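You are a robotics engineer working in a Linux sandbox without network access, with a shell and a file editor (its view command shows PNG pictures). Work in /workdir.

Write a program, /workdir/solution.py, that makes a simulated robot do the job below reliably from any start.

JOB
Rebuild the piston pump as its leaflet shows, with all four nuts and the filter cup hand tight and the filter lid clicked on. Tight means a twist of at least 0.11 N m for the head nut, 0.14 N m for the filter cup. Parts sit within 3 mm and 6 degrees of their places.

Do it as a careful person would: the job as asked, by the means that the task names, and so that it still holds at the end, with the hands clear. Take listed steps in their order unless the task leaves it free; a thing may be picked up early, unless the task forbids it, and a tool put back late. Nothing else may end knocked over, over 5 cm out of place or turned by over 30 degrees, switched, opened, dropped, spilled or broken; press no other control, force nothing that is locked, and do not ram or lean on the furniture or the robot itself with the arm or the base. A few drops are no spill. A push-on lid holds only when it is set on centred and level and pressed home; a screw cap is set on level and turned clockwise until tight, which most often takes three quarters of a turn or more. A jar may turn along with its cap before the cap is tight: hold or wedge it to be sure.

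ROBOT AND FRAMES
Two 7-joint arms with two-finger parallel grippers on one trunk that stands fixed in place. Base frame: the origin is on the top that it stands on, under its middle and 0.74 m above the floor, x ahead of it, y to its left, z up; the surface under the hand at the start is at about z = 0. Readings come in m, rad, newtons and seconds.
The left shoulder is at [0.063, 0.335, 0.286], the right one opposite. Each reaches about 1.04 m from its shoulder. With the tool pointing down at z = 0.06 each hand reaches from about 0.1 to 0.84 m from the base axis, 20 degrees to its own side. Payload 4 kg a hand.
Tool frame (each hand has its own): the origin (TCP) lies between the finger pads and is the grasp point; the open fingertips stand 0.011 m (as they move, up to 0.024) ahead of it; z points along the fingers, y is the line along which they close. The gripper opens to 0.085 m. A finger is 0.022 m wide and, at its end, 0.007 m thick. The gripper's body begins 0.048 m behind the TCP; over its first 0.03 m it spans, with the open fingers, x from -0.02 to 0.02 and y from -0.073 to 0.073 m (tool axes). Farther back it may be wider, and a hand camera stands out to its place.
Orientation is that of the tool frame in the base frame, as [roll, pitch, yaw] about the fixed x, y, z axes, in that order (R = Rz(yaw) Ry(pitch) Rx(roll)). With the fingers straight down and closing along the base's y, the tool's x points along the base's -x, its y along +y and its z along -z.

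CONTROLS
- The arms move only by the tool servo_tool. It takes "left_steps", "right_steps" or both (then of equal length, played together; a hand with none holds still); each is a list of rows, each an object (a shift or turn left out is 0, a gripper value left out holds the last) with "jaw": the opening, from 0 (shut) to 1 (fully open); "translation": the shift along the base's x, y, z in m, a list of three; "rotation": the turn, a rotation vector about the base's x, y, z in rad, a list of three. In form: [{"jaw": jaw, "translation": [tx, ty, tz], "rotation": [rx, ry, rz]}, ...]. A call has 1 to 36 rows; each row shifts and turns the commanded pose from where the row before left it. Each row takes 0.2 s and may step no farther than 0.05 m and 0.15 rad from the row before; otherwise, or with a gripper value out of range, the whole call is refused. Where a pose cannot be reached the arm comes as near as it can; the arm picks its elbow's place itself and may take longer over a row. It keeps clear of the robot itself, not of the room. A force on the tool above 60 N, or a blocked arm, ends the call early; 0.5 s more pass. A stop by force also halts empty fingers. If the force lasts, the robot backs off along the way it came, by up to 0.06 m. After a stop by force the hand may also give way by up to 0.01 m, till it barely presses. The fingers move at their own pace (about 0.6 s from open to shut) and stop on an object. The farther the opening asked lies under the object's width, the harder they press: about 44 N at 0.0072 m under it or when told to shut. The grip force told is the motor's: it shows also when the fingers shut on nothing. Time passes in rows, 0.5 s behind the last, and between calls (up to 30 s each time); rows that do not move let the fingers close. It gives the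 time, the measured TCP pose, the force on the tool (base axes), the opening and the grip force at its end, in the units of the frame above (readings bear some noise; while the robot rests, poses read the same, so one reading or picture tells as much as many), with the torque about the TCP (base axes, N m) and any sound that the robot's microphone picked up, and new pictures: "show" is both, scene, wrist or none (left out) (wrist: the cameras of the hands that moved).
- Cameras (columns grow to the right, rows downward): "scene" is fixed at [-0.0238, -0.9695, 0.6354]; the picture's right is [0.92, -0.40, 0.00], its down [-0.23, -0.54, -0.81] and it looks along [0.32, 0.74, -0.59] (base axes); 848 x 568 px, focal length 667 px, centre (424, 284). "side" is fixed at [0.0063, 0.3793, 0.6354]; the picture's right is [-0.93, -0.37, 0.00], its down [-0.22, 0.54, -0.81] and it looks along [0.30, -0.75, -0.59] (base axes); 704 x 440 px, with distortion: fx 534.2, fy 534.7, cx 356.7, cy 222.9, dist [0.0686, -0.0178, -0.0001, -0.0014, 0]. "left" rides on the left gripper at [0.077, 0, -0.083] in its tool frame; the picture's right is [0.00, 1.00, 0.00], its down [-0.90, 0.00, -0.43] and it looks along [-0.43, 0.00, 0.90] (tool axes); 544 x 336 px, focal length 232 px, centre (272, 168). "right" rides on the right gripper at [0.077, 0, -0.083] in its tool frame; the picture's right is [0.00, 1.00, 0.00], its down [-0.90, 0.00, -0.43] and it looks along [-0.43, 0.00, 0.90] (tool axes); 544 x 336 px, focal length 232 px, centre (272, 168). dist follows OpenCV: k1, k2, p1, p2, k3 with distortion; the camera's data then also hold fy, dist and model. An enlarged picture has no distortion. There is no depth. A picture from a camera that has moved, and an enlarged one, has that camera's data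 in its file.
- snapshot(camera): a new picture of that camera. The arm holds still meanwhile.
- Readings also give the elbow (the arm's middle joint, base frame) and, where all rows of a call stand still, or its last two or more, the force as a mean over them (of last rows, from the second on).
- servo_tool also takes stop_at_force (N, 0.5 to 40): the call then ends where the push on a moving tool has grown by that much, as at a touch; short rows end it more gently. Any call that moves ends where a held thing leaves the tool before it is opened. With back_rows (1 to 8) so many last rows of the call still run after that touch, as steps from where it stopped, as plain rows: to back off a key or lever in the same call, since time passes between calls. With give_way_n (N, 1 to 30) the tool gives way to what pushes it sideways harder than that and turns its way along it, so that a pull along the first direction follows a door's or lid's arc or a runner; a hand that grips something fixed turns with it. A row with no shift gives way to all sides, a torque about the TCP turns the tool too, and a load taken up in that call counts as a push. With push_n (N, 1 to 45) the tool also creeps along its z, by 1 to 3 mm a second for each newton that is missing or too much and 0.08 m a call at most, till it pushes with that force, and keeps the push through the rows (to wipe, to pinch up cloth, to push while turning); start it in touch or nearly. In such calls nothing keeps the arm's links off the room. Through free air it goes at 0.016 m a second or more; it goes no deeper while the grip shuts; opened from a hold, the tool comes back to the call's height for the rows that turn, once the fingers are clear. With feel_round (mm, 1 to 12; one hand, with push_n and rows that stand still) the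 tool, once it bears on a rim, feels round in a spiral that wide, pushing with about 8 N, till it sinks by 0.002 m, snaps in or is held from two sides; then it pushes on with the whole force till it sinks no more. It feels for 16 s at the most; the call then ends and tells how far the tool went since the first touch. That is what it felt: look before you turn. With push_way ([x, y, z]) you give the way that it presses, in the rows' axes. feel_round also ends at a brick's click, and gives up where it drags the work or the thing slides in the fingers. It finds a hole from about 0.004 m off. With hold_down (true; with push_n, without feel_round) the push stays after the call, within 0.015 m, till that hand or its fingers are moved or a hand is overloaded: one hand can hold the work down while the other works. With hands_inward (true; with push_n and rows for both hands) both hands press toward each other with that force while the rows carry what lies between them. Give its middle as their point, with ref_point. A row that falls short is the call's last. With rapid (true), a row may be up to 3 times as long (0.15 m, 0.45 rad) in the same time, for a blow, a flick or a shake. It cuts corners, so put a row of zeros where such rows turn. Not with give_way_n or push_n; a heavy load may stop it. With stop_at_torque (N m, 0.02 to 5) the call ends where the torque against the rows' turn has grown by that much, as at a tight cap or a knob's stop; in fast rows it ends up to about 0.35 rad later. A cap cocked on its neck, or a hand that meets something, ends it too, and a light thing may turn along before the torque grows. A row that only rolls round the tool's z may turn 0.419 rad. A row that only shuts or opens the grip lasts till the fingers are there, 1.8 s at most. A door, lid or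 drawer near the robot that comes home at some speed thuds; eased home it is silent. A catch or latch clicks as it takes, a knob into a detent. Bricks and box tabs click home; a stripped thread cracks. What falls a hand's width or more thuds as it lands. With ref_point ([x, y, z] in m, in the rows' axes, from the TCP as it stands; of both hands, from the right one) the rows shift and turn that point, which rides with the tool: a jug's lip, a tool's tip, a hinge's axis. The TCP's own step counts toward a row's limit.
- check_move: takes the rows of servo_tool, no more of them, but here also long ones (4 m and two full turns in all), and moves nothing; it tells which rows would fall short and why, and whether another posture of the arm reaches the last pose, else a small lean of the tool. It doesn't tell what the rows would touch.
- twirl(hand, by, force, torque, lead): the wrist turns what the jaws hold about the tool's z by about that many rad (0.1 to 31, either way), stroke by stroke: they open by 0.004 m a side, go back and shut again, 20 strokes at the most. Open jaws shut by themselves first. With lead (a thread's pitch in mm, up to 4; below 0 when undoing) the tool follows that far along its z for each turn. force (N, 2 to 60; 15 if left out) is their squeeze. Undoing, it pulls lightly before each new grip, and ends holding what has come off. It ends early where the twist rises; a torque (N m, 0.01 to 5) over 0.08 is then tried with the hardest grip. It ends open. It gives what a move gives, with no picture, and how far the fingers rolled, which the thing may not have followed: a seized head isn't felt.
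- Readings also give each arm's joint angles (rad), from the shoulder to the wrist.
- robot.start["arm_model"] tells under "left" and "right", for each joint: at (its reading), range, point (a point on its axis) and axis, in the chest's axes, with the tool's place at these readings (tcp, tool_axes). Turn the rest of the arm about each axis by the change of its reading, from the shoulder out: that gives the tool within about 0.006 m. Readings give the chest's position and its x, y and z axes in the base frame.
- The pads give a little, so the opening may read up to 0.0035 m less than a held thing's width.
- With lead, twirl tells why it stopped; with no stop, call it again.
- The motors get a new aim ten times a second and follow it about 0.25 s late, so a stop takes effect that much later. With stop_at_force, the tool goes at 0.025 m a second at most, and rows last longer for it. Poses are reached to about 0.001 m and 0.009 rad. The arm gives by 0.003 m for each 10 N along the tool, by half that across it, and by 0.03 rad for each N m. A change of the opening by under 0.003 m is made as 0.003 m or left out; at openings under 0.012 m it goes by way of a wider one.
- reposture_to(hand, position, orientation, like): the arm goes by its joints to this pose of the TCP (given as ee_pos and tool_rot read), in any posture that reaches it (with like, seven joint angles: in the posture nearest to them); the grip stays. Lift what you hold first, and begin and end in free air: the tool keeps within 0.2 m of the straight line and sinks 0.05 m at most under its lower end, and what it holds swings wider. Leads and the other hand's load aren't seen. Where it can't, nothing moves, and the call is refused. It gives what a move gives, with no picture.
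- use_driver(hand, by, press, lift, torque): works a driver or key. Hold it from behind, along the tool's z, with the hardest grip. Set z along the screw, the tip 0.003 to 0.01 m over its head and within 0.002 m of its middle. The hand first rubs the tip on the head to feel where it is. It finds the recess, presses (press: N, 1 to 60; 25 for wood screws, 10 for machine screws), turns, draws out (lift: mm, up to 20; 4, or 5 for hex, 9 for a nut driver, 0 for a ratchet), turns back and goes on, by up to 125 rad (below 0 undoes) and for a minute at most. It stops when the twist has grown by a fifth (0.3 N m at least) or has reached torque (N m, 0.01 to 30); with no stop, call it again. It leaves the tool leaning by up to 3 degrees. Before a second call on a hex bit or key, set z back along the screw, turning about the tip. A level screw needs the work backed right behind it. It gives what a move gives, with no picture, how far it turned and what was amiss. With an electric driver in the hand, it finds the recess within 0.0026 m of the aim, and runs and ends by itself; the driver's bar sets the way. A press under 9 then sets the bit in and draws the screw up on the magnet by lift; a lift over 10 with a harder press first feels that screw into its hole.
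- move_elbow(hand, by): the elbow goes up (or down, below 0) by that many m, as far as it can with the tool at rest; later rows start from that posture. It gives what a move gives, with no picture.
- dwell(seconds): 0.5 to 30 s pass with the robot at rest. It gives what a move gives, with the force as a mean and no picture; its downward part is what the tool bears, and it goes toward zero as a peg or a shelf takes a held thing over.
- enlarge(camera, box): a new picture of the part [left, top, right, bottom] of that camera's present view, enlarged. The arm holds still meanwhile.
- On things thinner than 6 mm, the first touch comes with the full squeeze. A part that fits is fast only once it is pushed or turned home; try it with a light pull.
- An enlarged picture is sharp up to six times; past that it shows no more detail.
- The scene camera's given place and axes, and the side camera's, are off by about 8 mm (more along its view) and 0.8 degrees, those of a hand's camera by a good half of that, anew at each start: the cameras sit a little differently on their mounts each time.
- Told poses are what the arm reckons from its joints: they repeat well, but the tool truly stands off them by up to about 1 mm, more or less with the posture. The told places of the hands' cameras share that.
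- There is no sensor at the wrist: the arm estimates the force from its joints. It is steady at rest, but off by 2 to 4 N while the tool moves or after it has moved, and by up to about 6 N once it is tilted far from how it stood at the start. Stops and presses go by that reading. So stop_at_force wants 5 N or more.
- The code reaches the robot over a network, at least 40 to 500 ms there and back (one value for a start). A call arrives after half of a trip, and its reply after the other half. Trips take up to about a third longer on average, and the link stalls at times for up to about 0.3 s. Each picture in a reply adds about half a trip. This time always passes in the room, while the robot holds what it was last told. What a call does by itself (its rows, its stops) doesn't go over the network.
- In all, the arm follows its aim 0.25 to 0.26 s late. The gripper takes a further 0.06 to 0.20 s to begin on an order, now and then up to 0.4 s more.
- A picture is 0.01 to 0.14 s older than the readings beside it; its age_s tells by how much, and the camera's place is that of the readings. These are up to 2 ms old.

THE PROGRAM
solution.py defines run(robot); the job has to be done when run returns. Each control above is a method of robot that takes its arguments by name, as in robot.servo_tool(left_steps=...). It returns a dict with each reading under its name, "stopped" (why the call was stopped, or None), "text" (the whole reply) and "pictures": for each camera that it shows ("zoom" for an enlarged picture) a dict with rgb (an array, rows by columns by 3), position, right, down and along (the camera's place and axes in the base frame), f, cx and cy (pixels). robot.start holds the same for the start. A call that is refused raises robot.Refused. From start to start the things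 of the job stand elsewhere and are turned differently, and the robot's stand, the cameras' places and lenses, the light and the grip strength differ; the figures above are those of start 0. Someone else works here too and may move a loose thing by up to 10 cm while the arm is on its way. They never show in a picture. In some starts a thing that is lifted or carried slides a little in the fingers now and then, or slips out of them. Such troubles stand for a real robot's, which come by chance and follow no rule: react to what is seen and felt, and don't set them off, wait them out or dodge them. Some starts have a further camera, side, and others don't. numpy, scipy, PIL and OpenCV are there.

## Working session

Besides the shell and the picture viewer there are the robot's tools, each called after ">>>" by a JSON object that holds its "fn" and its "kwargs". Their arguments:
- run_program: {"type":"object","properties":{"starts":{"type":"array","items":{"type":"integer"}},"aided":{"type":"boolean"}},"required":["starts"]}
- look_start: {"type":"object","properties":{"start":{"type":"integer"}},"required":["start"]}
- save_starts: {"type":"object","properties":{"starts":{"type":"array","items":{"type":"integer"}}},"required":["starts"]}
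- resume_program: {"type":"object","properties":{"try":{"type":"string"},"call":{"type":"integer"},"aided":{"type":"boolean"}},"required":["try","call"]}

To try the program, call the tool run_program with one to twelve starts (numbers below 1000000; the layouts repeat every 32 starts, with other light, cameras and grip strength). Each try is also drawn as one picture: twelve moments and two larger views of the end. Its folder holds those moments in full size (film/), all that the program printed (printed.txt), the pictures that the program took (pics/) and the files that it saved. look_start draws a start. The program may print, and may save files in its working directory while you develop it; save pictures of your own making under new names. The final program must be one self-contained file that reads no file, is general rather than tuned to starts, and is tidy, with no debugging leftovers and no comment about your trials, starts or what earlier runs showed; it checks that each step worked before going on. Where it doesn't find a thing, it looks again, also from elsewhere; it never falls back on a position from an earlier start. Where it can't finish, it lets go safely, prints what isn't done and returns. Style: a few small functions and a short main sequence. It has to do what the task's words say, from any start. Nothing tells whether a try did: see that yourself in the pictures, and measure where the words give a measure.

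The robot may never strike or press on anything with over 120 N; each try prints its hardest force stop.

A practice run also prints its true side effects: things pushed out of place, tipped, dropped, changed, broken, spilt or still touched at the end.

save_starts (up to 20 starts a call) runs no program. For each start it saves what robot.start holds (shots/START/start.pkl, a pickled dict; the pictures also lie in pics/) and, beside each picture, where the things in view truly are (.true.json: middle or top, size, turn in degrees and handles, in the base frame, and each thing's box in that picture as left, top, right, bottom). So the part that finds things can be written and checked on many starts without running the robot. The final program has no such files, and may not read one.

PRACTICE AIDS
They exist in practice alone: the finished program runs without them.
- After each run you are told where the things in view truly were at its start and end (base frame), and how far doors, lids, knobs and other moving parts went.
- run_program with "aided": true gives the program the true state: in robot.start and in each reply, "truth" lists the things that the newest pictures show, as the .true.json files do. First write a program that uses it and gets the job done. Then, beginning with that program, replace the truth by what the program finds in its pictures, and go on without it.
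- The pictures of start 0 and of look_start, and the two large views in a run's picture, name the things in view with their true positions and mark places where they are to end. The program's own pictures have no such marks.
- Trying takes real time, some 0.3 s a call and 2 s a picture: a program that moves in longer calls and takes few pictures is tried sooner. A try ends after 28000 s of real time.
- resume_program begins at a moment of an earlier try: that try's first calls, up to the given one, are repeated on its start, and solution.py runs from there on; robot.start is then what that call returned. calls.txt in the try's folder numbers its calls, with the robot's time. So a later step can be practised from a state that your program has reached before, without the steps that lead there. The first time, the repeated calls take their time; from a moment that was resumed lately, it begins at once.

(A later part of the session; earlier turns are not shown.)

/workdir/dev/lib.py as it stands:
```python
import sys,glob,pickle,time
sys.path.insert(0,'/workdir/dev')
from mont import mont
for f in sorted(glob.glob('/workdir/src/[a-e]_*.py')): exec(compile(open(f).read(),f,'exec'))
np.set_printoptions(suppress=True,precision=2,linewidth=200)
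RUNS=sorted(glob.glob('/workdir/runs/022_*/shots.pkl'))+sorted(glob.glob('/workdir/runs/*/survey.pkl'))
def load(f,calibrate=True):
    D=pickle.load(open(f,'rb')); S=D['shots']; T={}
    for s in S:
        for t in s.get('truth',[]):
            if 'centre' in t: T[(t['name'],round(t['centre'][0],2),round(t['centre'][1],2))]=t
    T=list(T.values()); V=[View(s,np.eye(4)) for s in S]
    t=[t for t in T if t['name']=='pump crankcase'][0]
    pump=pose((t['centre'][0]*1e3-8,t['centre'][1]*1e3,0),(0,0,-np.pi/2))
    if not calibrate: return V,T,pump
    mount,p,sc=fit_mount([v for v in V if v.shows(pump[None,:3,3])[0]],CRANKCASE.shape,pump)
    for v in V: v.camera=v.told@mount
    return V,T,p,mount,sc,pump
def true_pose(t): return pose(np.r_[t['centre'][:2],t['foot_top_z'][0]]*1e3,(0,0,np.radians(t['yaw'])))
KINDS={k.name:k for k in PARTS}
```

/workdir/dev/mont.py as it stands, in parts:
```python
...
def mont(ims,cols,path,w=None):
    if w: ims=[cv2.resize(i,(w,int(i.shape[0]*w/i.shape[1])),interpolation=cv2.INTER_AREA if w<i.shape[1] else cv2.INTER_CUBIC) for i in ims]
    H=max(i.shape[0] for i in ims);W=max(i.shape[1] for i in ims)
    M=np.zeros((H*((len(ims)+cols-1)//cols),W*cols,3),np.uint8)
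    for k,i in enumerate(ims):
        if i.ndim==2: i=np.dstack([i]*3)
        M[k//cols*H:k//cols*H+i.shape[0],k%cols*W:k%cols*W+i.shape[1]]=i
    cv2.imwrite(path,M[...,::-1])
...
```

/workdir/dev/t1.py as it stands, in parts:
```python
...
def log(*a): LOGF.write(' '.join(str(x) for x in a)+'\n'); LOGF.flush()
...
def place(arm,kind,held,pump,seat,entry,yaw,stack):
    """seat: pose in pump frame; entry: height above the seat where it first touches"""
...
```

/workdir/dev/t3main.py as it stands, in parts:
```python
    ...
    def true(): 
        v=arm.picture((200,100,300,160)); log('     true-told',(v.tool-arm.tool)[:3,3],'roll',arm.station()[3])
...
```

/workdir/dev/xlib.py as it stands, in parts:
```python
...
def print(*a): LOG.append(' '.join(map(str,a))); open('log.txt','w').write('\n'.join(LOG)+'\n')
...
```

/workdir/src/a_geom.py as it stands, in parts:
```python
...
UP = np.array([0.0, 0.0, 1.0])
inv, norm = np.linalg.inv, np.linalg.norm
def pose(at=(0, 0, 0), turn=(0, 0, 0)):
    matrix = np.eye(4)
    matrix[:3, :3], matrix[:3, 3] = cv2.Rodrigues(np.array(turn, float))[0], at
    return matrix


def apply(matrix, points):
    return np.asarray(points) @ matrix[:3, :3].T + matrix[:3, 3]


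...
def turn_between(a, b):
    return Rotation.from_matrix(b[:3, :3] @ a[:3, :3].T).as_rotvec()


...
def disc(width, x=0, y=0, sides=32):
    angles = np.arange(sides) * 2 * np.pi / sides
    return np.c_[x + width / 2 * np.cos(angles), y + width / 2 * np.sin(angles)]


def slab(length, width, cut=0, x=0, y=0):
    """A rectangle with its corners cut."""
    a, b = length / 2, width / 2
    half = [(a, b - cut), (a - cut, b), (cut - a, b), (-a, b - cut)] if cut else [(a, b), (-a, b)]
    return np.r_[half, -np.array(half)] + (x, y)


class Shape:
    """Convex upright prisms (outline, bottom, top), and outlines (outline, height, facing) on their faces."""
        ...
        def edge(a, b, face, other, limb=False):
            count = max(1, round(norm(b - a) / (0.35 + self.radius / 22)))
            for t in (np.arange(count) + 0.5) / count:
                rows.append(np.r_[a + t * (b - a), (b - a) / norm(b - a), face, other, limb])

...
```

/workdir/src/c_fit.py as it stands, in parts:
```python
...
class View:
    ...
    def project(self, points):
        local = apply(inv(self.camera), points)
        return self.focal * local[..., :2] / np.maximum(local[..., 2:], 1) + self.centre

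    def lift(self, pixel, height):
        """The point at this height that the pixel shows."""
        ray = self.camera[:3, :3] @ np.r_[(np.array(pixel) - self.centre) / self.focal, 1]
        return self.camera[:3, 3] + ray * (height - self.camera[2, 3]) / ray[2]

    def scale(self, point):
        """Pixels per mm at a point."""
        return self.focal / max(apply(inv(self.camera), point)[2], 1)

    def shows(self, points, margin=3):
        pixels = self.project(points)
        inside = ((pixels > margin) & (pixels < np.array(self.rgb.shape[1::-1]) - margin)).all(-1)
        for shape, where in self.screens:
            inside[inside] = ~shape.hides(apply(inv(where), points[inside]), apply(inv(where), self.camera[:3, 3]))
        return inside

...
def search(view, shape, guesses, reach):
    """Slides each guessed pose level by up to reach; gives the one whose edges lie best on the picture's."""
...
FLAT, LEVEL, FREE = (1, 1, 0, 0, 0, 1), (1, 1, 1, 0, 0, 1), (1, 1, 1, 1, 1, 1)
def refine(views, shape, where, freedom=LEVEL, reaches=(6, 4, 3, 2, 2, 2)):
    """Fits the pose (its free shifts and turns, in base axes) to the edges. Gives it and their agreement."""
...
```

```bash
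cd /workdir; cat dev/t2main.py dev/t3main.py dev/mont.py; ls runs; ls runs/022_start32; ls shots | head -50; python - <<'E'
import pickle
D=pickle.load(open('/workdir/runs/022_start46/shots.pkl','rb'))
T={}
for s in D['shots']:
    for t in s['truth']:
        if 'centre' in t: T[(t['name'],round(t['centre'][0],2),round(t['centre'][1],2))]=t
        else: print('nocentre',t) if s is D['shots'][3] else 0
for t in T.values(): print({k:v for k,v in t.items() if k not in('box',)})
E
```

```text
ITEMS=[(CYLINDER,np.array((0,0,50))),(PLATE,np.array((0,0,94))),(HEAD,np.array((0,0,102)))]
def resume(robot):
    robot=Spy(robot); arm=Arm.__new__(Arm); arm.robot,arm.side,arm.mount=robot,'right',MOUNT; arm.shoulder=np.array([60,-333,286.])
    arm.call('dwell',seconds=0.5)
    robot.start.setdefault('pictures',{})['right']=dict(f=232.5,cx=272,cy=168)
    return robot,arm,PUMP,TRUTH



def yaws(arm):
    T=arm.robot.r.enlarge(camera='right',box=[136,100,408,268])['truth']
    return [(t['name'][-4:],t['yaw'],t['centre']) for t in T if t['name'] in('cylinder head','filter cup') or (t['name']=='head nut' and t['centre'][2]>0.1)]

def roll(a,lead=0,step=0.22):
    n=int(abs(a)/step)+1
    return [{'rotation':[0,0,a/n],'translation':[0,0,a/n/2/np.pi*lead/1000]} for _ in range(n)]

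def tz(arm):
    T=arm.robot.r.enlarge(camera='right',box=[136,100,408,268])['truth']
    return [(t['name'][-4:],t['tilt'],t['centre'],t['foot_top_z']) for t in T if t['name'] in('filter lid','filter cup','pleated filter')]

def run(robot):
    robot,arm,pump,T=resume(robot); log(tz(arm))
    try:
      arm.grip(66); log(tz(arm)); arm.shift(30*UP); arm.grip(0); log(tz(arm))
      w,v=look(arm,LID,pump@pose((0,0,158)),4,name='after'); log('IN PUMP',desc(inv(pump)@w))
      arm.shift(-30*UP,step=1.6,stop_at_force=34); log(tz(arm)); log(arm.reading.keys())
      arm.call('dwell',seconds=0.5); log(tz(arm))
      arm.shift(50*UP,step=10,opening=40); log(tz(arm))
      w,v=look(arm,LID,pump@pose((0,0,153)),4,name='after'); log('IN PUMP',desc(inv(pump)@w))
      arm.grip(66); arm.glide(hand_pose(w[:3,3]+(3+fingertip(57))*UP,yaw_of(arm.tool)),v.tool,step=10); arm.grip(50)
      for k in range(8): arm.shift(1.2*UP); log(tz(arm))
    finally: pickle.dump(SHOTS,open('shots.pkl','wb'))
def roll(a,step):
    n=int(abs(a)/step)+1
    return [{'rotation':[0,0,a/n]} for _ in range(n)]
def run(robot):
    robot=Spy(robot); arm,left=Arm(robot,'right'),Arm(robot,'left')
    a=left.polar(left.tool); b=a.copy(); b[0]-=40; b[2]=390; c=np.array([400,0.9,400,a[3],0]); left.play(left.rows(left.arc([a,b,c])))
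    go(arm,hand_pose((330,-105,200),0.7),300)
    def true(): 
        v=arm.picture((200,100,300,160)); log('     true-told',(v.tool-arm.tool)[:3,3],'roll',arm.station()[3])
    true()
    for step in (0.145,0.2,0.28,0.41):
        log('step',step)
        for a in (2.4,-4.8,4.8,-2.4): arm.play(roll(a,step)); true()
    arm.play(roll(2.4,0.41)); true(); arm.call('dwell',seconds=3); arm.shift((0,0,30)); arm.shift((0,0,-30)); arm.call('move_elbow',hand='right',by=0.3); true()
    arm.play(roll(-4.8,0.41)); true(); arm.call('move_elbow',hand='right',by=0.3); true()
    for like in (1.5,-1.5):
      t=moved(arm.tool,turn=(0,0,like-arm.station()[3])); q=list(arm.reading['right_joint angles']); q[6]=like
      arm.call('reposture_to',hand='right',position=(t[:3,3]/1000).tolist(),orientation=Rotation.from_matrix(t[:3,:3]).as_euler('xyz').tolist(),like=q); true()
import sys,pickle,numpy as np,cv2
def mont(ims,cols,path,w=None):
    if w: ims=[cv2.resize(i,(w,int(i.shape[0]*w/i.shape[1])),interpolation=cv2.INTER_AREA if w<i.shape[1] else cv2.INTER_CUBIC) for i in ims]
    H=max(i.shape[0] for i in ims);W=max(i.shape[1] for i in ims)
    M=np.zeros((H*((len(ims)+cols-1)//cols),W*cols,3),np.uint8)
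    for k,i in enumerate(ims):
        if i.ndim==2: i=np.dstack([i]*3)
        M[k//cols*H:k//cols*H+i.shape[0],k%cols*W:k%cols*W+i.shape[1]]=i
    cv2.imwrite(path,M[...,::-1])
if __name__=='__main__':
    S=pickle.load(open(sys.argv[1],'rb'))
    for s in S: print(s['name'],s['rgb'].shape,s['f'])
    mont([s['rgb'] for s in S],int(sys.argv[2]) if len(sys.argv)>2 else 3,'/workdir/pics/m.png')
002_start1
004_start7
005_start15
006_start11
007_start11
008_start14
008_start28
008_start4
009_start15
010_start15
011_start15
012_start15
013_start15
014_start15
015_start15
016_start15
017_start15
018_start15
019_start15
020_start15
021_start15
022_start32
022_start37
022_start41
022_start46
022_start52
022_start53
022_start58
022_start59
calls.txt
film
film.png
log.txt
pics
printed.txt
shots.pkl
solution.py
0
1
10
11
12
13
14
15
16
17
18
19
2
20
21
22
23
24
25
26
27
28
29
3
30
31
4
5
6
7
8
9
{'name': 'finned cylinder', 'centre': [0.145, 0.028, 0.022], 'size': [0.078, 0.056, 0.044], 'yaw': 28.0, 'tilt': 0, 'foot_top_z': [0.0, 0.044]}
{'name': 'piston', 'centre': [0.225, 0.226, 0.033], 'size': [0.038, 0.038, 0.066], 'yaw': -104.0, 'tilt': 0, 'foot_top_z': [0.0, 0.066]}
{'name': 'valve plate', 'centre': [0.338, 0.084, 0.016], 'size': [0.078, 0.056, 0.008], 'yaw': -113.0, 'tilt': 0, 'foot_top_z': [0.012, 0.02]}
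{'name': 'disc valve', 'centre': [0.33, -0.15, 0.008], 'size': [0.015, 0.015, 0.016], 'yaw': -63.0, 'tilt': 0, 'foot_top_z': [0.0, 0.017]}
{'name': 'disc valve', 'centre': [0.186, -0.131, 0.008], 'size': [0.015, 0.015, 0.016], 'yaw': 113.0, 'tilt': 0, 'foot_top_z': [0.0, 0.017]}
{'name': 'cylinder head', 'centre': [0.248, 0.132, 0.018], 'size': [0.078, 0.056, 0.035], 'yaw': 94.0, 'tilt': 0, 'foot_top_z': [0.0, 0.035]}
{'name': 'pleated filter', 'centre': [0.424, -0.209, 0.013], 'size': [0.042, 0.042, 0.026], 'yaw': -94.0, 'tilt': 0, 'foot_top_z': [0.0, 0.026]}
{'name': 'head nut', 'centre': [0.44, -0.267, 0.008], 'size': [0.015, 0.015, 0.016], 'yaw': -109.0, 'tilt': 0, 'foot_top_z': [0.0, 0.016]}
{'name': 'head nut', 'centre': [0.395, -0.305, 0.008], 'size': [0.015, 0.015, 0.016], 'yaw': -97.0, 'tilt': 0, 'foot_top_z': [0.0, 0.016]}
{'name': 'head nut', 'centre': [0.279, -0.292, 0.007], 'size': [0.015, 0.015, 0.016], 'yaw': 88.0, 'tilt': 93, 'foot_top_z': [-0.004, 0.018]}
{'name': 'head nut', 'centre': [0.408, -0.095, 0.008], 'size': [0.015, 0.015, 0.016], 'yaw': -7.0, 'tilt': 0, 'foot_top_z': [0.0, 0.016]}
{'name': 'filter cup', 'centre': [-0.013, -0.243, 0.015], 'size': [0.05, 0.05, 0.03], 'yaw': -105.0, 'tilt': 0, 'foot_top_z': [0.0, 0.03]}
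{'name': 'filter lid', 'centre': [0.327, -0.321, 0.009], 'size': [0.057, 0.057, 0.018], 'yaw': -54.0, 'tilt': 0, 'foot_top_z': [0.0, 0.018]}
{'name': 'clutch drum', 'centre': [0.28, 0.7, 0.026], 'size': [0.136, 0.136, 0.051], 'yaw': -90.0, 'tilt': 0, 'foot_top_z': [0.0, 0.051]}
{'name': 'toothed steel ring', 'centre': [0.355, 0.53, 0.013], 'size': [0.103, 0.103, 0.002], 'yaw': -83.0, 'tilt': 0, 'foot_top_z': [0.012, 0.014]}
{'name': 'clutch leaflet', 'centre': [0.563, 0.7, 0.133], 'size': [0.42, 0.193, 0.265], 'yaw': -90.0, 'tilt': 0, 'foot_top_z': [0.0, 0.265]}
{'name': 'pump leaflet', 'centre': [0.554, 0.048, 0.133], 'size': [0.42, 0.193, 0.265], 'yaw': -92.0, 'tilt': 0, 'foot_top_z': [0.0, 0.265]}
{'name': 'pump crankcase', 'centre': [0.288, -0.055, 0.067], 'size': [0.132, 0.124, 0.134], 'yaw': -90.0, 'tilt': 0, 'foot_top_z': [0.0, 0.134]}
{'name': 'short plate rest', 'centre': [0.338, 0.084, 0.006], 'size': [0.09, 0.039, 0.012], 'yaw': -113.0, 'tilt': 0, 'foot_top_z': [0.0, 0.012]}
{'name': 'pegged nut block', 'centre': [0.206, -0.24, 0.009], 'size': [0.15, 0.104, 0.018], 'yaw': -89.0, 'tilt': 0, 'foot_top_z': [0.0, 0.018]}
```

```bash
cd /workdir/dev; python - <<'E'
from lib import *
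V,T,p,mount,sc,p0=load(RUNS[3]); print(RUNS[3])
ims=[v.rgb.astype(np.uint8)[...,::-1] for v in V[:12]]
cv2.imwrite('/tmp/m.jpg',np.vstack([np.hstack(ims[i:i+3]) for i in range(0,12,3)]))
E
```

```text
/workdir/runs/022_start46/shots.pkl
```

View /tmp/m.jpg

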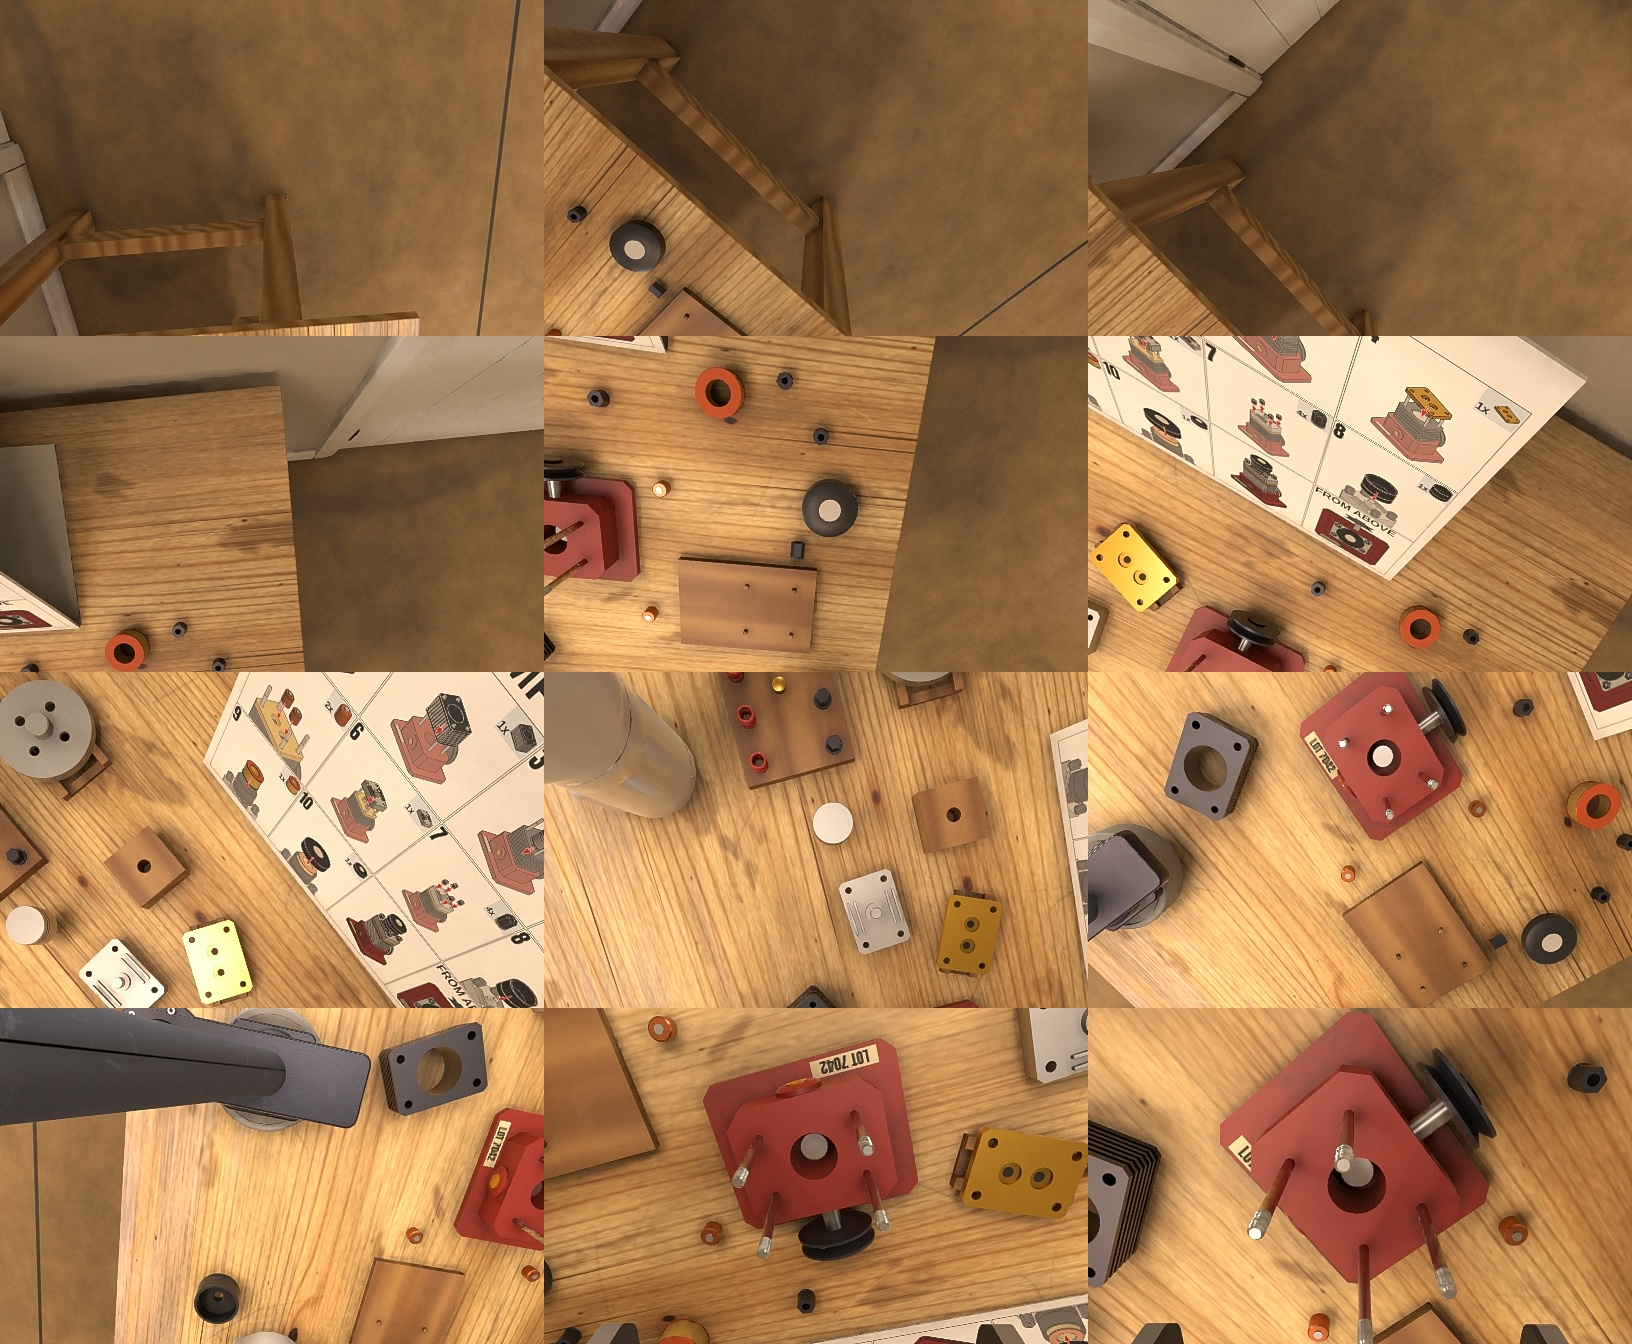

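```bash
cd /workdir/dev; python - <<'E'
from lib import *
import json
rows=[]
for s in range(32):
    T={}
    for f in glob.glob(f'/workdir/shots/{s}/pics/*.true.json'):
        J=json.load(open(f)); J=J if isinstance(J,list) else J.get('things',J)
        for t in J:
            if 'centre' in t: T[(t['name'],round(t['centre'][0],2),round(t['centre'][1],2))]=t
    T=list(T.values()); c=[t for t in T if t['name']=='pump crankcase']
    if not c: print(s,'no crank'); continue
    c=np.array(c[0]['centre'])*1e3
    l=[(np.round(np.array(t['centre'][:2])*1e3-c[:2]),t['yaw']) for t in T if t['name']=='pump leaflet']
    P=np.array([np.array(t['centre'][:2])*1e3-c[:2] for t in T if t['name'] in KINDS])
    print(s,c[:2],l,P.min(0),P.max(0),len(P))
E
python - <<'E'
import sys; sys.path.insert(0,'/workdir/dev')
from lib import *
for f in RUNS[:8]:
    V,T,p=load(f,False); out=[]
    for v in V:
        m=np.median(np.log(v.rgb[::4,::4]+10).reshape(-1,3),0); out.append('%.2f/%.2f/%.2f'%(m.mean(),m[0]-m[1],m[1]-m[2]))
    print(f[22:26],*out)
E
```

```text
0 no crank
1 no crank
2 [ 338. -105.] [(array([279.,  17.]), -90.0)] [-196. -328.] [201. 273.] 13
3 [288. -55.] [(array([276.,   0.]), -90.0)] [-216. -328.] [141. 189.] 13
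4 [ 338. -105.] [(array([258.,  45.]), -94.0)] [-152. -298.] [216. 334.] 13
5 no crank
6 no crank
7 [ 338. -105.] [(array([270.,   0.]), -93.0)] [-186. -303.] [266. 249.] 13
8 [288. -55.] [(array([280., -12.]), -90.0)] [-203. -325.] [157. 198.] 13
9 [ 338. -155.] [(array([263.,  33.]), -88.0)] [-189. -309.] [132. 241.] 13
10 [ 338. -105.] [(array([276.,   0.]), -90.0)] [-254. -257.] [146. 206.] 13
11 [288. -55.] [(array([276.,   0.]), -90.0)] [-190. -329.] [129. 178.] 13
12 no crank
13 no crank
14 [288. -55.] [(array([266., 103.]), -92.0)] [-301. -266.] [152. 281.] 13
15 [ 338. -105.] [(array([276.,   0.]), -90.0)] [-154. -315.] [152. 224.] 13
16 [ 338. -105.] [(array([266.,   3.]), -90.0)] [-222. -302.] [230. 265.] 13
17 no crank
18 no crank
19 [ 338. -105.] [(array([276.,   0.]), -90.0)] [-243. -308.] [144. 240.] 13
20 no crank
21 no crank
22 [ 338. -105.] [(array([266.,  13.]), -88.0)] [-209. -301.] [147. 181.] 13
23 [ 338. -205.] [] [-242. -318.] [127. 339.] 13
24 [ 338. -105.] [(array([258.,  11.]), -90.0)] [-214. -280.] [194. 338.] 13
25 no crank
26 [ 338. -405.] [] [-232. -334.] [223. 198.] 13
27 no crank
28 no crank
29 no crank
30 no crank
31 no crank
t32/ 4.56/0.30/0.45 4.65/0.36/0.47 4.32/0.30/0.44 4.88/0.29/0.43 4.75/0.33/0.48 4.84/0.27/0.46 4.65/0.30/0.45 4.83/0.26/0.38 4.69/0.32/0.47 4.54/0.32/0.39 4.60/0.34/0.52 4.57/0.37/0.44 4.58/0.34/0.48
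t37/ 4.72/0.24/0.37 4.81/0.28/0.40 4.57/0.24/0.38 4.96/0.24/0.34 4.99/0.29/0.45 5.18/0.23/0.40 4.98/0.23/0.42 5.16/0.21/0.37 5.11/0.25/0.43 5.07/0.23/0.34 4.97/0.28/0.48 4.87/0.33/0.40 5.08/0.25/0.45
t41/ 4.41/0.24/0.35 4.49/0.25/0.37 4.41/0.25/0.35 4.65/0.25/0.37 4.72/0.32/0.39 4.95/0.21/0.36 4.90/0.21/0.38 4.98/0.22/0.36 4.90/0.24/0.37 4.75/0.22/0.28 4.78/0.28/0.42 4.72/0.32/0.37 4.82/0.26/0.40
t46/ 4.55/0.29/0.42 4.55/0.30/0.42 4.56/0.30/0.41 4.65/0.29/0.41 4.75/0.37/0.44 5.01/0.31/0.43 5.14/0.27/0.39 4.97/0.29/0.44 4.95/0.33/0.43 4.94/0.34/0.34 4.77/0.35/0.52 4.84/0.37/0.46 4.91/0.33/0.47
t52/ 4.54/0.34/0.41 4.70/0.31/0.43 4.57/0.33/0.41 4.79/0.26/0.37 4.74/0.32/0.43 4.62/0.30/0.41 4.68/0.26/0.38 4.66/0.25/0.34 4.72/0.31/0.42 4.63/0.29/0.34 4.48/0.33/0.44 4.65/0.31/0.44 4.64/0.32/0.45
t53/ 4.45/0.28/0.35 4.47/0.27/0.37 4.43/0.27/0.37 4.75/0.28/0.36 4.73/0.35/0.40 5.00/0.25/0.36 5.01/0.24/0.39 4.96/0.26/0.36 4.92/0.29/0.37 4.75/0.31/0.20 4.74/0.32/0.45 4.79/0.36/0.39 4.95/0.29/0.43
t58/ 4.58/0.25/0.38 4.71/0.28/0.42 4.46/0.30/0.42 4.82/0.22/0.37 4.63/0.28/0.42 4.58/0.28/0.40 4.64/0.24/0.36 4.76/0.21/0.32 4.62/0.26/0.40 4.58/0.24/0.35 4.56/0.29/0.46 4.65/0.28/0.44 4.55/0.29/0.44
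t59/ 4.55/0.24/0.43 4.68/0.25/0.43 4.58/0.24/0.42 4.64/0.24/0.38 4.82/0.31/0.45 5.20/0.16/0.36 5.06/0.19/0.42 5.08/0.23/0.42 4.92/0.27/0.45 4.94/0.28/0.36 5.00/0.26/0.50 4.90/0.28/0.48 4.95/0.25/0.46
```

```bash
cd /workdir/dev; python - <<'E'
from lib import *
V,T,p,mount,sc,p0=load(RUNS[3])
a=V[8].rgb[120:336,0:200].astype(np.uint8); b=V[9].rgb[0:216,200:400].astype(np.uint8)
s=cv2.imread('/workdir/shots/14/pics/'+sorted(f for f in __import__('os').listdir('/workdir/shots/14/pics') if f.endswith('scene.png'))[0])[...,::-1]
mont([cv2.resize(a,None,fx=3,fy=3),cv2.resize(b,None,fx=3,fy=3),s[:,:600]],3,'/tmp/m.jpg')
E
```

```text
(no output)
```

View /tmp/m.jpg

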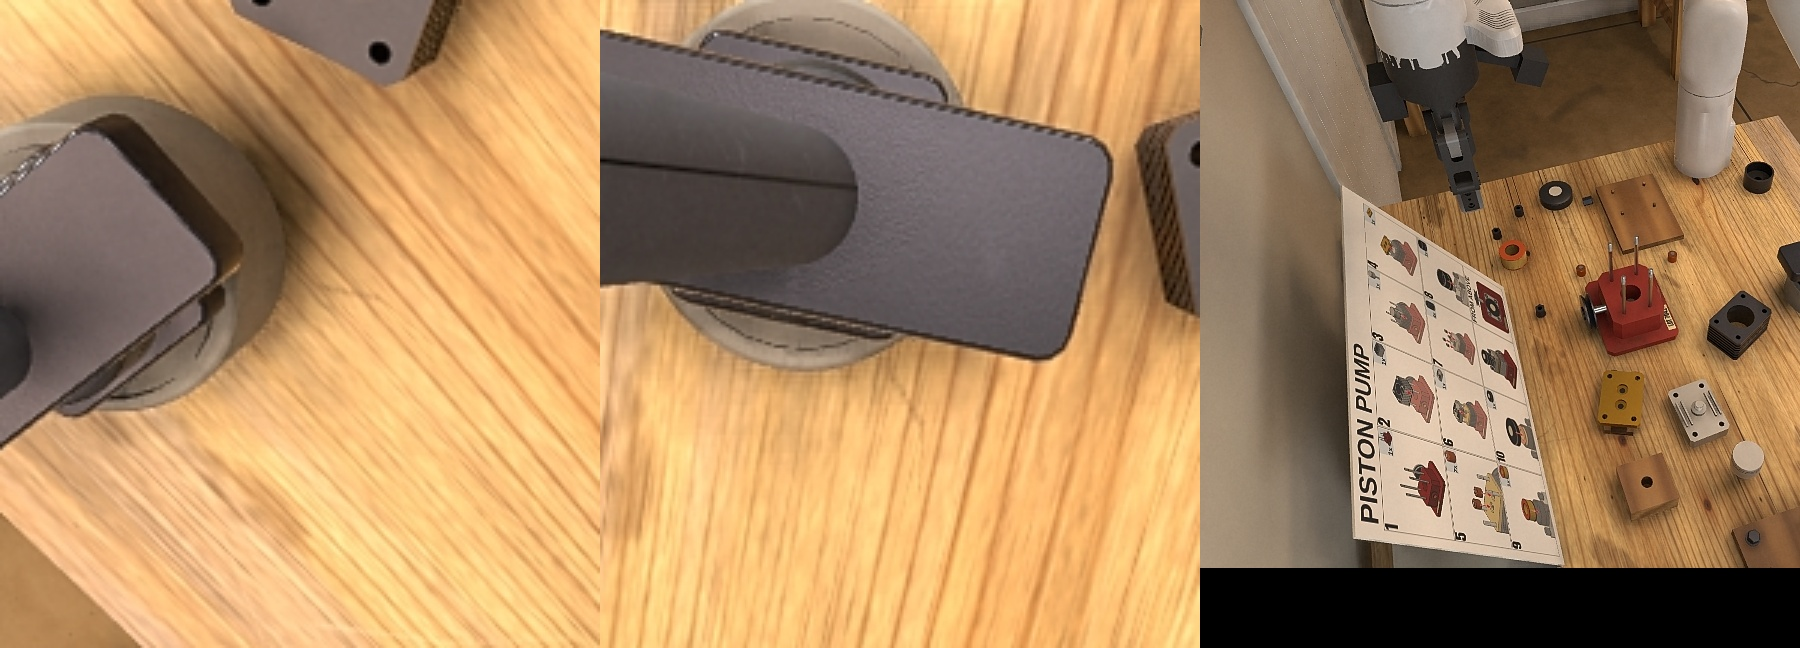

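```bash
cd /workdir/dev; python - <<'E'
from lib import *
V,T,p,mount,sc,p0=load(RUNS[3])
for a,b in (((35,160),(371,47)),((74,213),(353,121))):
    best=min((norm(V[8].lift(a,h)-V[9].lift(b,h)),h) for h in range(0,300)); print(best,V[8].lift(a,best[1]))
for h in (0,60,90): print(h,V[9].lift((272,123),h),V[8].lift((95,202),h))
for h in (110,): print(V[9].lift((286,62),h),V[9].lift((255,90),h))
E
```

```text
(np.float64(4.146958161563514), 100) [ 72.34  21.89 100.  ]
(np.float64(2.4782538529330167), 110) [ 71.55 -29.01 110.  ]
0 [ 14.12 -54.8    0.  ] [ 38.36 -34.07   0.  ]
60 [ 12.26 -46.59  60.  ] [ 68.06 -33.03  60.  ]
90 [ 11.33 -42.49  90.  ] [ 82.92 -32.51  90.  ]
[ 12.64   4.33 110.  ] [ -6.31 -18.8  110.  ]
```

```bash
cd /workdir; cat > src/b_parts.py <<'E'
# ---------------------------------------------------------------- the things on the bench

# Weights on a pixel's log colour, taken relative to the bench's, that give about 1 for this paint.
GREY, RED, COPPER, BRASS = (-2.6, 0, 2.6), (1, -2, 1), (3.5, -2.3, -1.2), (-3.5, 7, -3.5)
PAPER, BROWN = (-3, 1, 3), (0.8, -2.4, 0)
UPRIGHT, LYING, UPSIDE_DOWN = 0, np.pi / 2, np.pi


@dataclass(eq=False)
class Kind:
    name: str
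    shape: Shape
    paint: tuple
    period: float = 0     # the turn about its axis after which it looks the same; 0 for round ones
    count: int = 1
    width: float = 0      # across its y, where it is gripped
    tips: float = 0       # how high on it the fingertips end
    tilts: tuple = (UPRIGHT,)

    def resting(self, at, yaw, tilt=UPRIGHT):
        """The pose in which it lies with its middle over this point of a level surface."""
        turned = pose(turn=yaw * UP) @ pose(turn=(tilt, 0, 0))
        offset = np.r_[apply(turned, self.shape.middle)[:2], apply(turned, np.vstack(self.shape.corners))[:, 2].min()]
        return pose(at - offset) @ turned


@dataclass(eq=False)
class Thing:
    kind: Kind
    where: np.ndarray
    score: float = 1.0

    @property
    def middle(self):
        return apply(self.where, self.kind.shape.middle)

    @property
    def corners(self):
        return apply(self.where, np.vstack(self.kind.shape.corners))

    def distance(self, points):
        return self.kind.shape.distance(apply(inv(self.where), points))


STUDS = [(30, 19), (-30, -19), (30, -19), (-30, 19)]
POCKETS = [(11.5, 0), (-11.5, 0)]
DECK = slab(78, 56, 4)


def stud_holes(*heights):
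    return [(disc(7.1, *stud, 16), z, 1 if z else -1) for stud in STUDS for z in heights]


CRANKCASE = Kind("crankcase", Shape(
    [(slab(132, 108, 8), 0, 12), (slab(96, 76, 10), 12, 50)] + [(disc(5.7, *stud, 10), 50, 133.3) for stud in STUDS],
    [(disc(30), 50, 1)]), RED, np.pi)
CYLINDER = Kind("finned cylinder", Shape(
    [(DECK, 0, 44)], stud_holes(0, 44) + [(disc(39), 44, 1), (disc(39), 0, -1)]), GREY, np.pi, 1, 56, 24)
PISTON = Kind("piston", Shape(
    [(disc(37.6), 39, 65.7), (disc(10, sides=12), 0, 39)]), GREY, 0, 1, 38, 54)
PLATE = Kind("valve plate", Shape(
    [(DECK, 0, 8)], stud_holes(0, 8) + [(disc(16.2, *at, 20), 8, 1) for at in POCKETS]), BRASS, np.pi, 1, 56, 1.5)
VALVE = Kind("disc valve", Shape(
    [(disc(15), 0, 14.1), (disc(6.1, sides=12), 15, 16.5)]), COPPER, 0, 2, 15, 7, (UPRIGHT, LYING))
HEAD = Kind("cylinder head", Shape(
    [(DECK, 0, 20), (disc(20, sides=16), 20, 26), (disc(11.5, sides=12), 26, 34.5)],
    stud_holes(0, 20)), GREY, np.pi, 1, 56, 4)
NUT = Kind("head nut", Shape(
    [(disc(15, sides=6), 1.2, 16), (disc(15, sides=18), 0, 1.2)],
    [(disc(6.8, sides=16), 16, 1), (disc(6.8, sides=16), 0, -1)]), GREY, np.pi / 3, 4, 13, 8, (UPRIGHT, LYING))
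CUP = Kind("filter cup", Shape(
    [(disc(50), 0, 30)], [(disc(44), 30, 1), (disc(12, sides=16), 0, -1)]), GREY, 0, 1, 50, 14)
FILTER = Kind("pleated filter", Shape(
    [(disc(41.8), 0, 26)], [(disc(23), 26, 1), (disc(23), 0, -1)]), COPPER, 0, 1, 42, 19.5)
LID = Kind("filter lid", Shape(
    [(disc(57), 0, 14.5)], [(disc(22), 18, 1), (disc(51), 0, -1)]), GREY, 0, 1, 57, 3)
PARTS = [CYLINDER, PISTON, PLATE, VALVE, HEAD, NUT, CUP, FILTER, LID]

NUT_BLOCK = Kind("nut block", Shape([(slab(150, 104), 0, 11)]), BROWN, np.pi)
PISTON_BLOCK = Kind("piston block", Shape([(slab(60, 60), 0, 31)], [(disc(14, sides=16), 31, 1)]), BROWN, np.pi / 2)
LEAFLET = Kind("leaflet", Shape(
    [(slab(24, 420, x=12), 0, 33)] + [(slab(193 - x, 420, x=(193 + x) / 2), 0, 1.37 * (x + 24)) for x in range(24, 190, 24)]),
    PAPER, 2 * np.pi)
POLE = Thing(Kind("camera pole", Shape(
    [(disc(104), 0, 95), (slab(150, 64), 60, 115), (disc(70, -10), 115, 900)]), GREY), np.eye(4))


E
cat > src/d_find.py <<'E'
# ---------------------------------------------------------------- finding things

CELL, CORNER, CELLS = 2, np.array([-120, -860]), (420, 620)
LEVELS = (0, 11.5)      # a part stands on the bench or on one of the blocks


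def paint_map(views, paint, height):
    """A plan of the bench that tells how much of this paint the views show at this height."""
    bench = np.median(np.log([view.rgb[::8, ::8] + 10 for view in views]), (0, 1, 2))
    plane = np.array([[CELL, 0, CORNER[0]], [0, CELL, CORNER[1]], [0, 0, height], [0, 0, 1]])
    total = 0
    for view in views:
        likeness = np.clip((np.log(cv2.GaussianBlur(view.rgb, None, 0.7) + 10) - bench) @ paint, 0, 1)
        clear = np.ones(likeness.shape, np.float32)
        for shape, where in view.screens:
            for corners in shape.corners:
                if apply(inv(view.camera) @ where, corners)[:, 2].min() > 5:
                    cv2.fillConvexPoly(clear, cv2.convexHull(view.project(apply(where, corners)).astype(np.int32)), 0)
        lens = np.c_[view.focal * np.eye(3, 2), np.r_[view.centre, 1]]
        total += cv2.warpPerspective(np.dstack([likeness * clear, clear]).astype(np.float32),
                                     lens @ inv(view.camera)[:3] @ plane, CELLS,
                                     flags=cv2.INTER_LINEAR | cv2.WARP_INVERSE_MAP)
    return total[..., 0] / np.maximum(total[..., 1], 1)


def spots(views, kind, count, yaws):
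    """The places (x, y, yaw, strength) where a patch of the kind's paint has the outline of its main body."""
    outline, bottom, top = kind.shape.solids[0]
    plan, half = paint_map(views, kind.paint, (bottom + top) / 2 + 3), int(norm(outline, axis=1).max() / CELL) + 8
    responses = []
    for yaw in yaws:
        corners = apply(pose(turn=yaw * UP), kind.shape.corners[0])[:len(outline), :2] / CELL + half
        inside = cv2.fillConvexPoly(np.zeros((2 * half + 1,) * 2), (corners * 16).astype(np.int32), 1, shift=4)
        gap = ndimage.distance_transform_edt(1 - inside)
        ring = (gap > 1.5) & (gap < 6)
        responses.append(cv2.filter2D(plan, -1, inside / inside.sum() - ring / ring.sum(), borderType=0))
    best, turn = np.max(responses, 0), np.argmax(responses, 0)
    rows, columns = np.nonzero((best == ndimage.maximum_filter(best, half)) & (best > 0.12))
    found = np.c_[np.c_[columns, rows] * CELL + CORNER, yaws[turn[rows, columns]], best[rows, columns]]
    return found[np.argsort(-found[:, 3])[:count]]


def identify(views, kind, at, yaw, reach):
    """The thing of this kind near the place that agrees best with the views, on whichever level and side it lies."""
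    corners = Thing(kind, kind.resting(np.r_[at[:2], 0], yaw)).corners
    shares = np.array([view.shows(corners).mean() for view in views])
    views = [view for view, share in zip(views, shares) if share >= max(0.9 * shares.max(), 0.4)]
    found = [Thing(kind, kind.resting(np.r_[at[:2], 0], yaw), 0.0)]
    for level, tilt in itertools.product(LEVELS if kind in PARTS else [0], kind.tilts if views else []):
        nearest = max(views, key=lambda view: view.scale(corners[0]))
        turns = np.arange(0, 2 * np.pi, np.pi / 12) if tilt else np.arange(-2, 3) * np.pi / 15 if kind.period else [0]
        guesses = [kind.resting(np.r_[at[:2], level], yaw + turn, tilt) for turn in turns]
        found.append(Thing(kind, *refine(views, kind.shape, search(nearest, kind.shape, guesses, reach), FLAT, (4, 3, 2, 2))))
    return max(found, key=lambda thing: thing.score)


def find(views, kinds):
    """The things of these kinds that the views may show, the likeliest first, and no two in one place."""
    found, kept = [], []
    for kind in kinds:
        yaws = np.arange(0, kind.period, np.pi / 15) if kind.period > 1.1 else np.zeros(1)
        for x, y, yaw, strength in spots(views, kind, 4 + 4 * kind.count, yaws):
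            found.append(identify(views, kind, (x, y), yaw, 9))
            found[-1].strength = strength
            found[-1].score *= min(1, 0.5 + strength)
    for thing in sorted(found, key=lambda thing: -thing.score):
        if thing.score > 0.25 and all(other.distance(thing.middle[None]) > 3 for other in kept):
            kept.append(thing)
    return kept


def find_leaflet(views):
    """The leaflet stands on a wedge that faces the robot; it is found by its lower edge."""
    return [Thing(LEAFLET, pose((x, y, 0), yaw * UP), strength)
            for x, y, yaw, strength in spots(views, LEAFLET, 2, np.arange(-0.3, 0.31, 0.03))]


E
cat > dev/d1.py <<'E'
from lib import *
sel=[int(a) for a in sys.argv[1:]] or range(len(RUNS))
for i in sel:
    f=RUNS[i]; V,T,p,mount,sc,p0=load(f); t0=time.time(); S=V[:10]
    c=find(S,[CRANKCASE]); L=find_leaflet(S)
    tl=[t for t in T if t['name']=='pump leaflet'][0]; wl=pose(np.r_[tl['centre'][:2],0]*1e3,(0,0,np.radians(tl['yaw']+90)))@pose((-96.5,0,0))
    print(f[14:26],'crank',[(round(t.score,2),(t.where-p0)[:2,3].round(0)) for t in c],'leaf',[(round(t.score,2),(t.where-wl)[:2,3].round(0),round(np.degrees(turn_between(wl,t.where)[2]))) for t in L])
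    for v in V: v.screens+=[(CRANKCASE.shape,p),(POLE.kind.shape,POLE.where),(LEAFLET.shape,L[0].where)]
    F=find(V,PARTS)+find(V,[NUT_BLOCK])+find(V,[PISTON_BLOCK]); KK=dict(KINDS); KK['pegged nut block']=NUT_BLOCK; KK['piston block']=PISTON_BLOCK
    for k in PARTS+[NUT_BLOCK,PISTON_BLOCK]:
        tt=[t for t in T if KK.get(t['name']) is k]; out=[]
        for th in [x for x in F if x.kind is k]:
            d=[norm(th.middle[:2]-np.array(t['centre'][:2])*1e3) for t in tt] or [99]; j=int(np.argmin(d))
            if d[j]<12: out.append('%.2f/%.2f(%.0f%s%s)'%(th.score,th.strength,d[j],' Z!' if abs(th.middle[2]-tt[j]['centre'][2]*1e3)>5 else '',' lying' if th.where[2,2]<.5 else '')); tt.pop(j)
            else: out.append('X%.2f/%.2f@%.0f,%.0f'%(th.score,th.strength,*th.middle[:2]))
        print('   %-16s'%k.name,*out,*['MISSED %s'%t['centre'] for t in tt])
    print('   t %.1f'%(time.time()-t0))
E
cd dev; python d1.py 0 3 5
```

```text
022_start32/ crank [] leaf [(np.float64(0.98), array([ 108., -545.]), -2), (np.float64(0.98), array([ 114., -545.]), 0)]
   finned cylinder  MISSED [0.248, -0.178, 0.022]
   piston           0.68/0.54(0) X0.43/0.60@563,-669 X0.29/0.62@298,352
   valve plate      0.68/0.44(1)
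   disc valve       0.78/0.52(1) 0.66/0.38(1) X0.64/0.66@222,98 X0.59/0.52@221,143 X0.57/0.45@221,187 X0.55/0.51@222,54 X0.41/0.41@662,181 X0.38/0.40@541,-433 X0.38/0.39@556,-470 X0.34/0.41@419,-74
   cylinder head    0.79/0.53(1) X0.33/0.71@314,343 X0.31/0.70@356,342 X0.28/0.60@585,206
   head nut         0.79/0.78(1) 0.77/0.79(1) 0.75/0.78(1) 0.74/0.76(1) X0.58/0.59@298,54 X0.57/0.69@299,142 X0.56/0.61@567,-657 X0.55/0.61@532,318 X0.54/0.55@298,98 X0.54/0.70@298,186 X0.35/0.69@620,244 X0.34/0.55@374,311 X0.33/0.55@361,274 X0.32/0.66@694,-606 X0.29/0.59@699,-139
   filter cup       0.70/0.51(1) X0.36/0.48@582,-675
   pleated filter   0.83/0.48(1)
   filter lid       0.89/0.61(0) X0.29/0.47@410,297
   nut block        X0.42/0.36@483,-702 X0.36/0.59@320,324 MISSED [0.325, -0.523, 0.009]
   piston block     X0.46/0.71@307,334 X0.35/0.71@367,334 X0.35/0.48@91,-16 X0.30/0.50@556,-358 X0.30/0.57@552,-456 MISSED [0.395, -0.043, 0.016]
   t 12.0
022_start46/ crank [(np.float64(0.26), array([ 0., -2.]))] leaf [(np.float64(0.68), array([-458., -529.]), -15), (np.float64(0.63), array([-90., 117.]), -1)]
   finned cylinder  X0.26/0.53@372,346 MISSED [0.145, 0.028, 0.022]
   piston           0.70/0.62(1) X0.29/0.50@387,367 X0.29/0.52@331,352
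   valve plate      X0.33/0.36@324,77 MISSED [0.338, 0.084, 0.016]
   disc valve       0.76/0.57(1) 0.70/0.58(1) X0.66/0.71@171,351 X0.63/0.73@606,198 X0.62/0.72@170,308 X0.53/0.50@497,217 X0.53/0.46@572,234 X0.47/0.57@470,-11 X0.42/0.57@471,-71 X0.39/0.46@210,375
   cylinder head    0.74/0.52(1)
   head nut         0.71/0.76(2) 0.68/0.80(2 lying) 0.67/0.73(1) 0.67/0.78(1) X0.52/0.54@607,-408 X0.51/0.65@248,303 X0.51/0.72@248,347 X0.40/0.51@621,-657 X0.39/0.53@554,-707 X0.37/0.60@301,371 X0.32/0.66@398,377 X0.32/0.49@711,154 X0.30/0.54@559,306 X0.30/0.51@468,-12
   filter cup       MISSED [-0.013, -0.243, 0.015]
   pleated filter   0.80/0.51(2) X0.40/0.46@477,-85
   filter lid       0.78/0.61(2) X0.28/0.49@556,262
   nut block        X0.33/0.61@206,232 MISSED [0.206, -0.24, 0.009]
   piston block     X0.42/0.61@489,-93 X0.39/0.75@239,250 X0.31/0.79@178,250
   t 11.9
022_start53/ crank [] leaf [(np.float64(0.64), array([-416., -391.]), 10), (np.float64(0.61), array([  84., -753.]), -7)]
   finned cylinder  X0.31/0.55@539,-271 MISSED [0.191, 0.008, 0.022]
   piston           0.68/0.64(1)
   valve plate      0.71/0.42(1)
   disc valve       0.78/0.50(1) X0.73/0.49@648,51 X0.66/0.52@642,34 X0.63/0.63@221,346 X0.57/0.56@220,255 X0.56/0.70@687,-15 X0.54/0.67@220,300 X0.39/0.55@532,-153 X0.34/0.41@530,-279 MISSED [0.46, -0.212, 0.008]
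   cylinder head    X0.28/0.52@546,-217 MISSED [0.27, 0.096, 0.018]
   head nut         0.77/0.76(1) 0.76/0.80(1) 0.75/0.76(0) 0.71/0.79(1) X0.53/0.64@296,299 X0.52/0.67@296,255 X0.52/0.63@296,343 X0.51/0.56@696,119 X0.38/0.61@84,365 X0.36/0.53@506,219 X0.35/0.56@285,129 X0.33/0.54@427,368 X0.29/0.58@703,-145 X0.27/0.52@571,-674 X0.27/0.55@637,-646
   filter cup       0.60/0.48(1)
   pleated filter   0.83/0.54(1) X0.32/0.31@536,-246
   filter lid       0.80/0.46(1) X0.32/0.49@267,108
   nut block        X0.39/0.42@254,186 X0.28/0.50@-2,-508 MISSED [0.255, -0.295, 0.009]
   piston block     X0.29/0.51@280,205 X0.28/0.63@549,-253
   t 11.9
```

```bash
cd /workdir/dev; cat > d2.py <<'E'
from lib import *
ims=[]
for i in [int(a) for a in sys.argv[1:]]:
    V,T,p,mount,sc,p0=load(RUNS[i]); S=V[:10]
    for paint,h in ((RED,9),(PAPER,19),(GREY,25),(BROWN,8),(BRASS,16),(COPPER,10)):
        ims.append((paint_map(S,paint,h)*255).astype(np.uint8)[::-1])
mont(ims,6,'/tmp/m.jpg',300)
E
python d2.py 0 3 5
```

```text
(no output)
```

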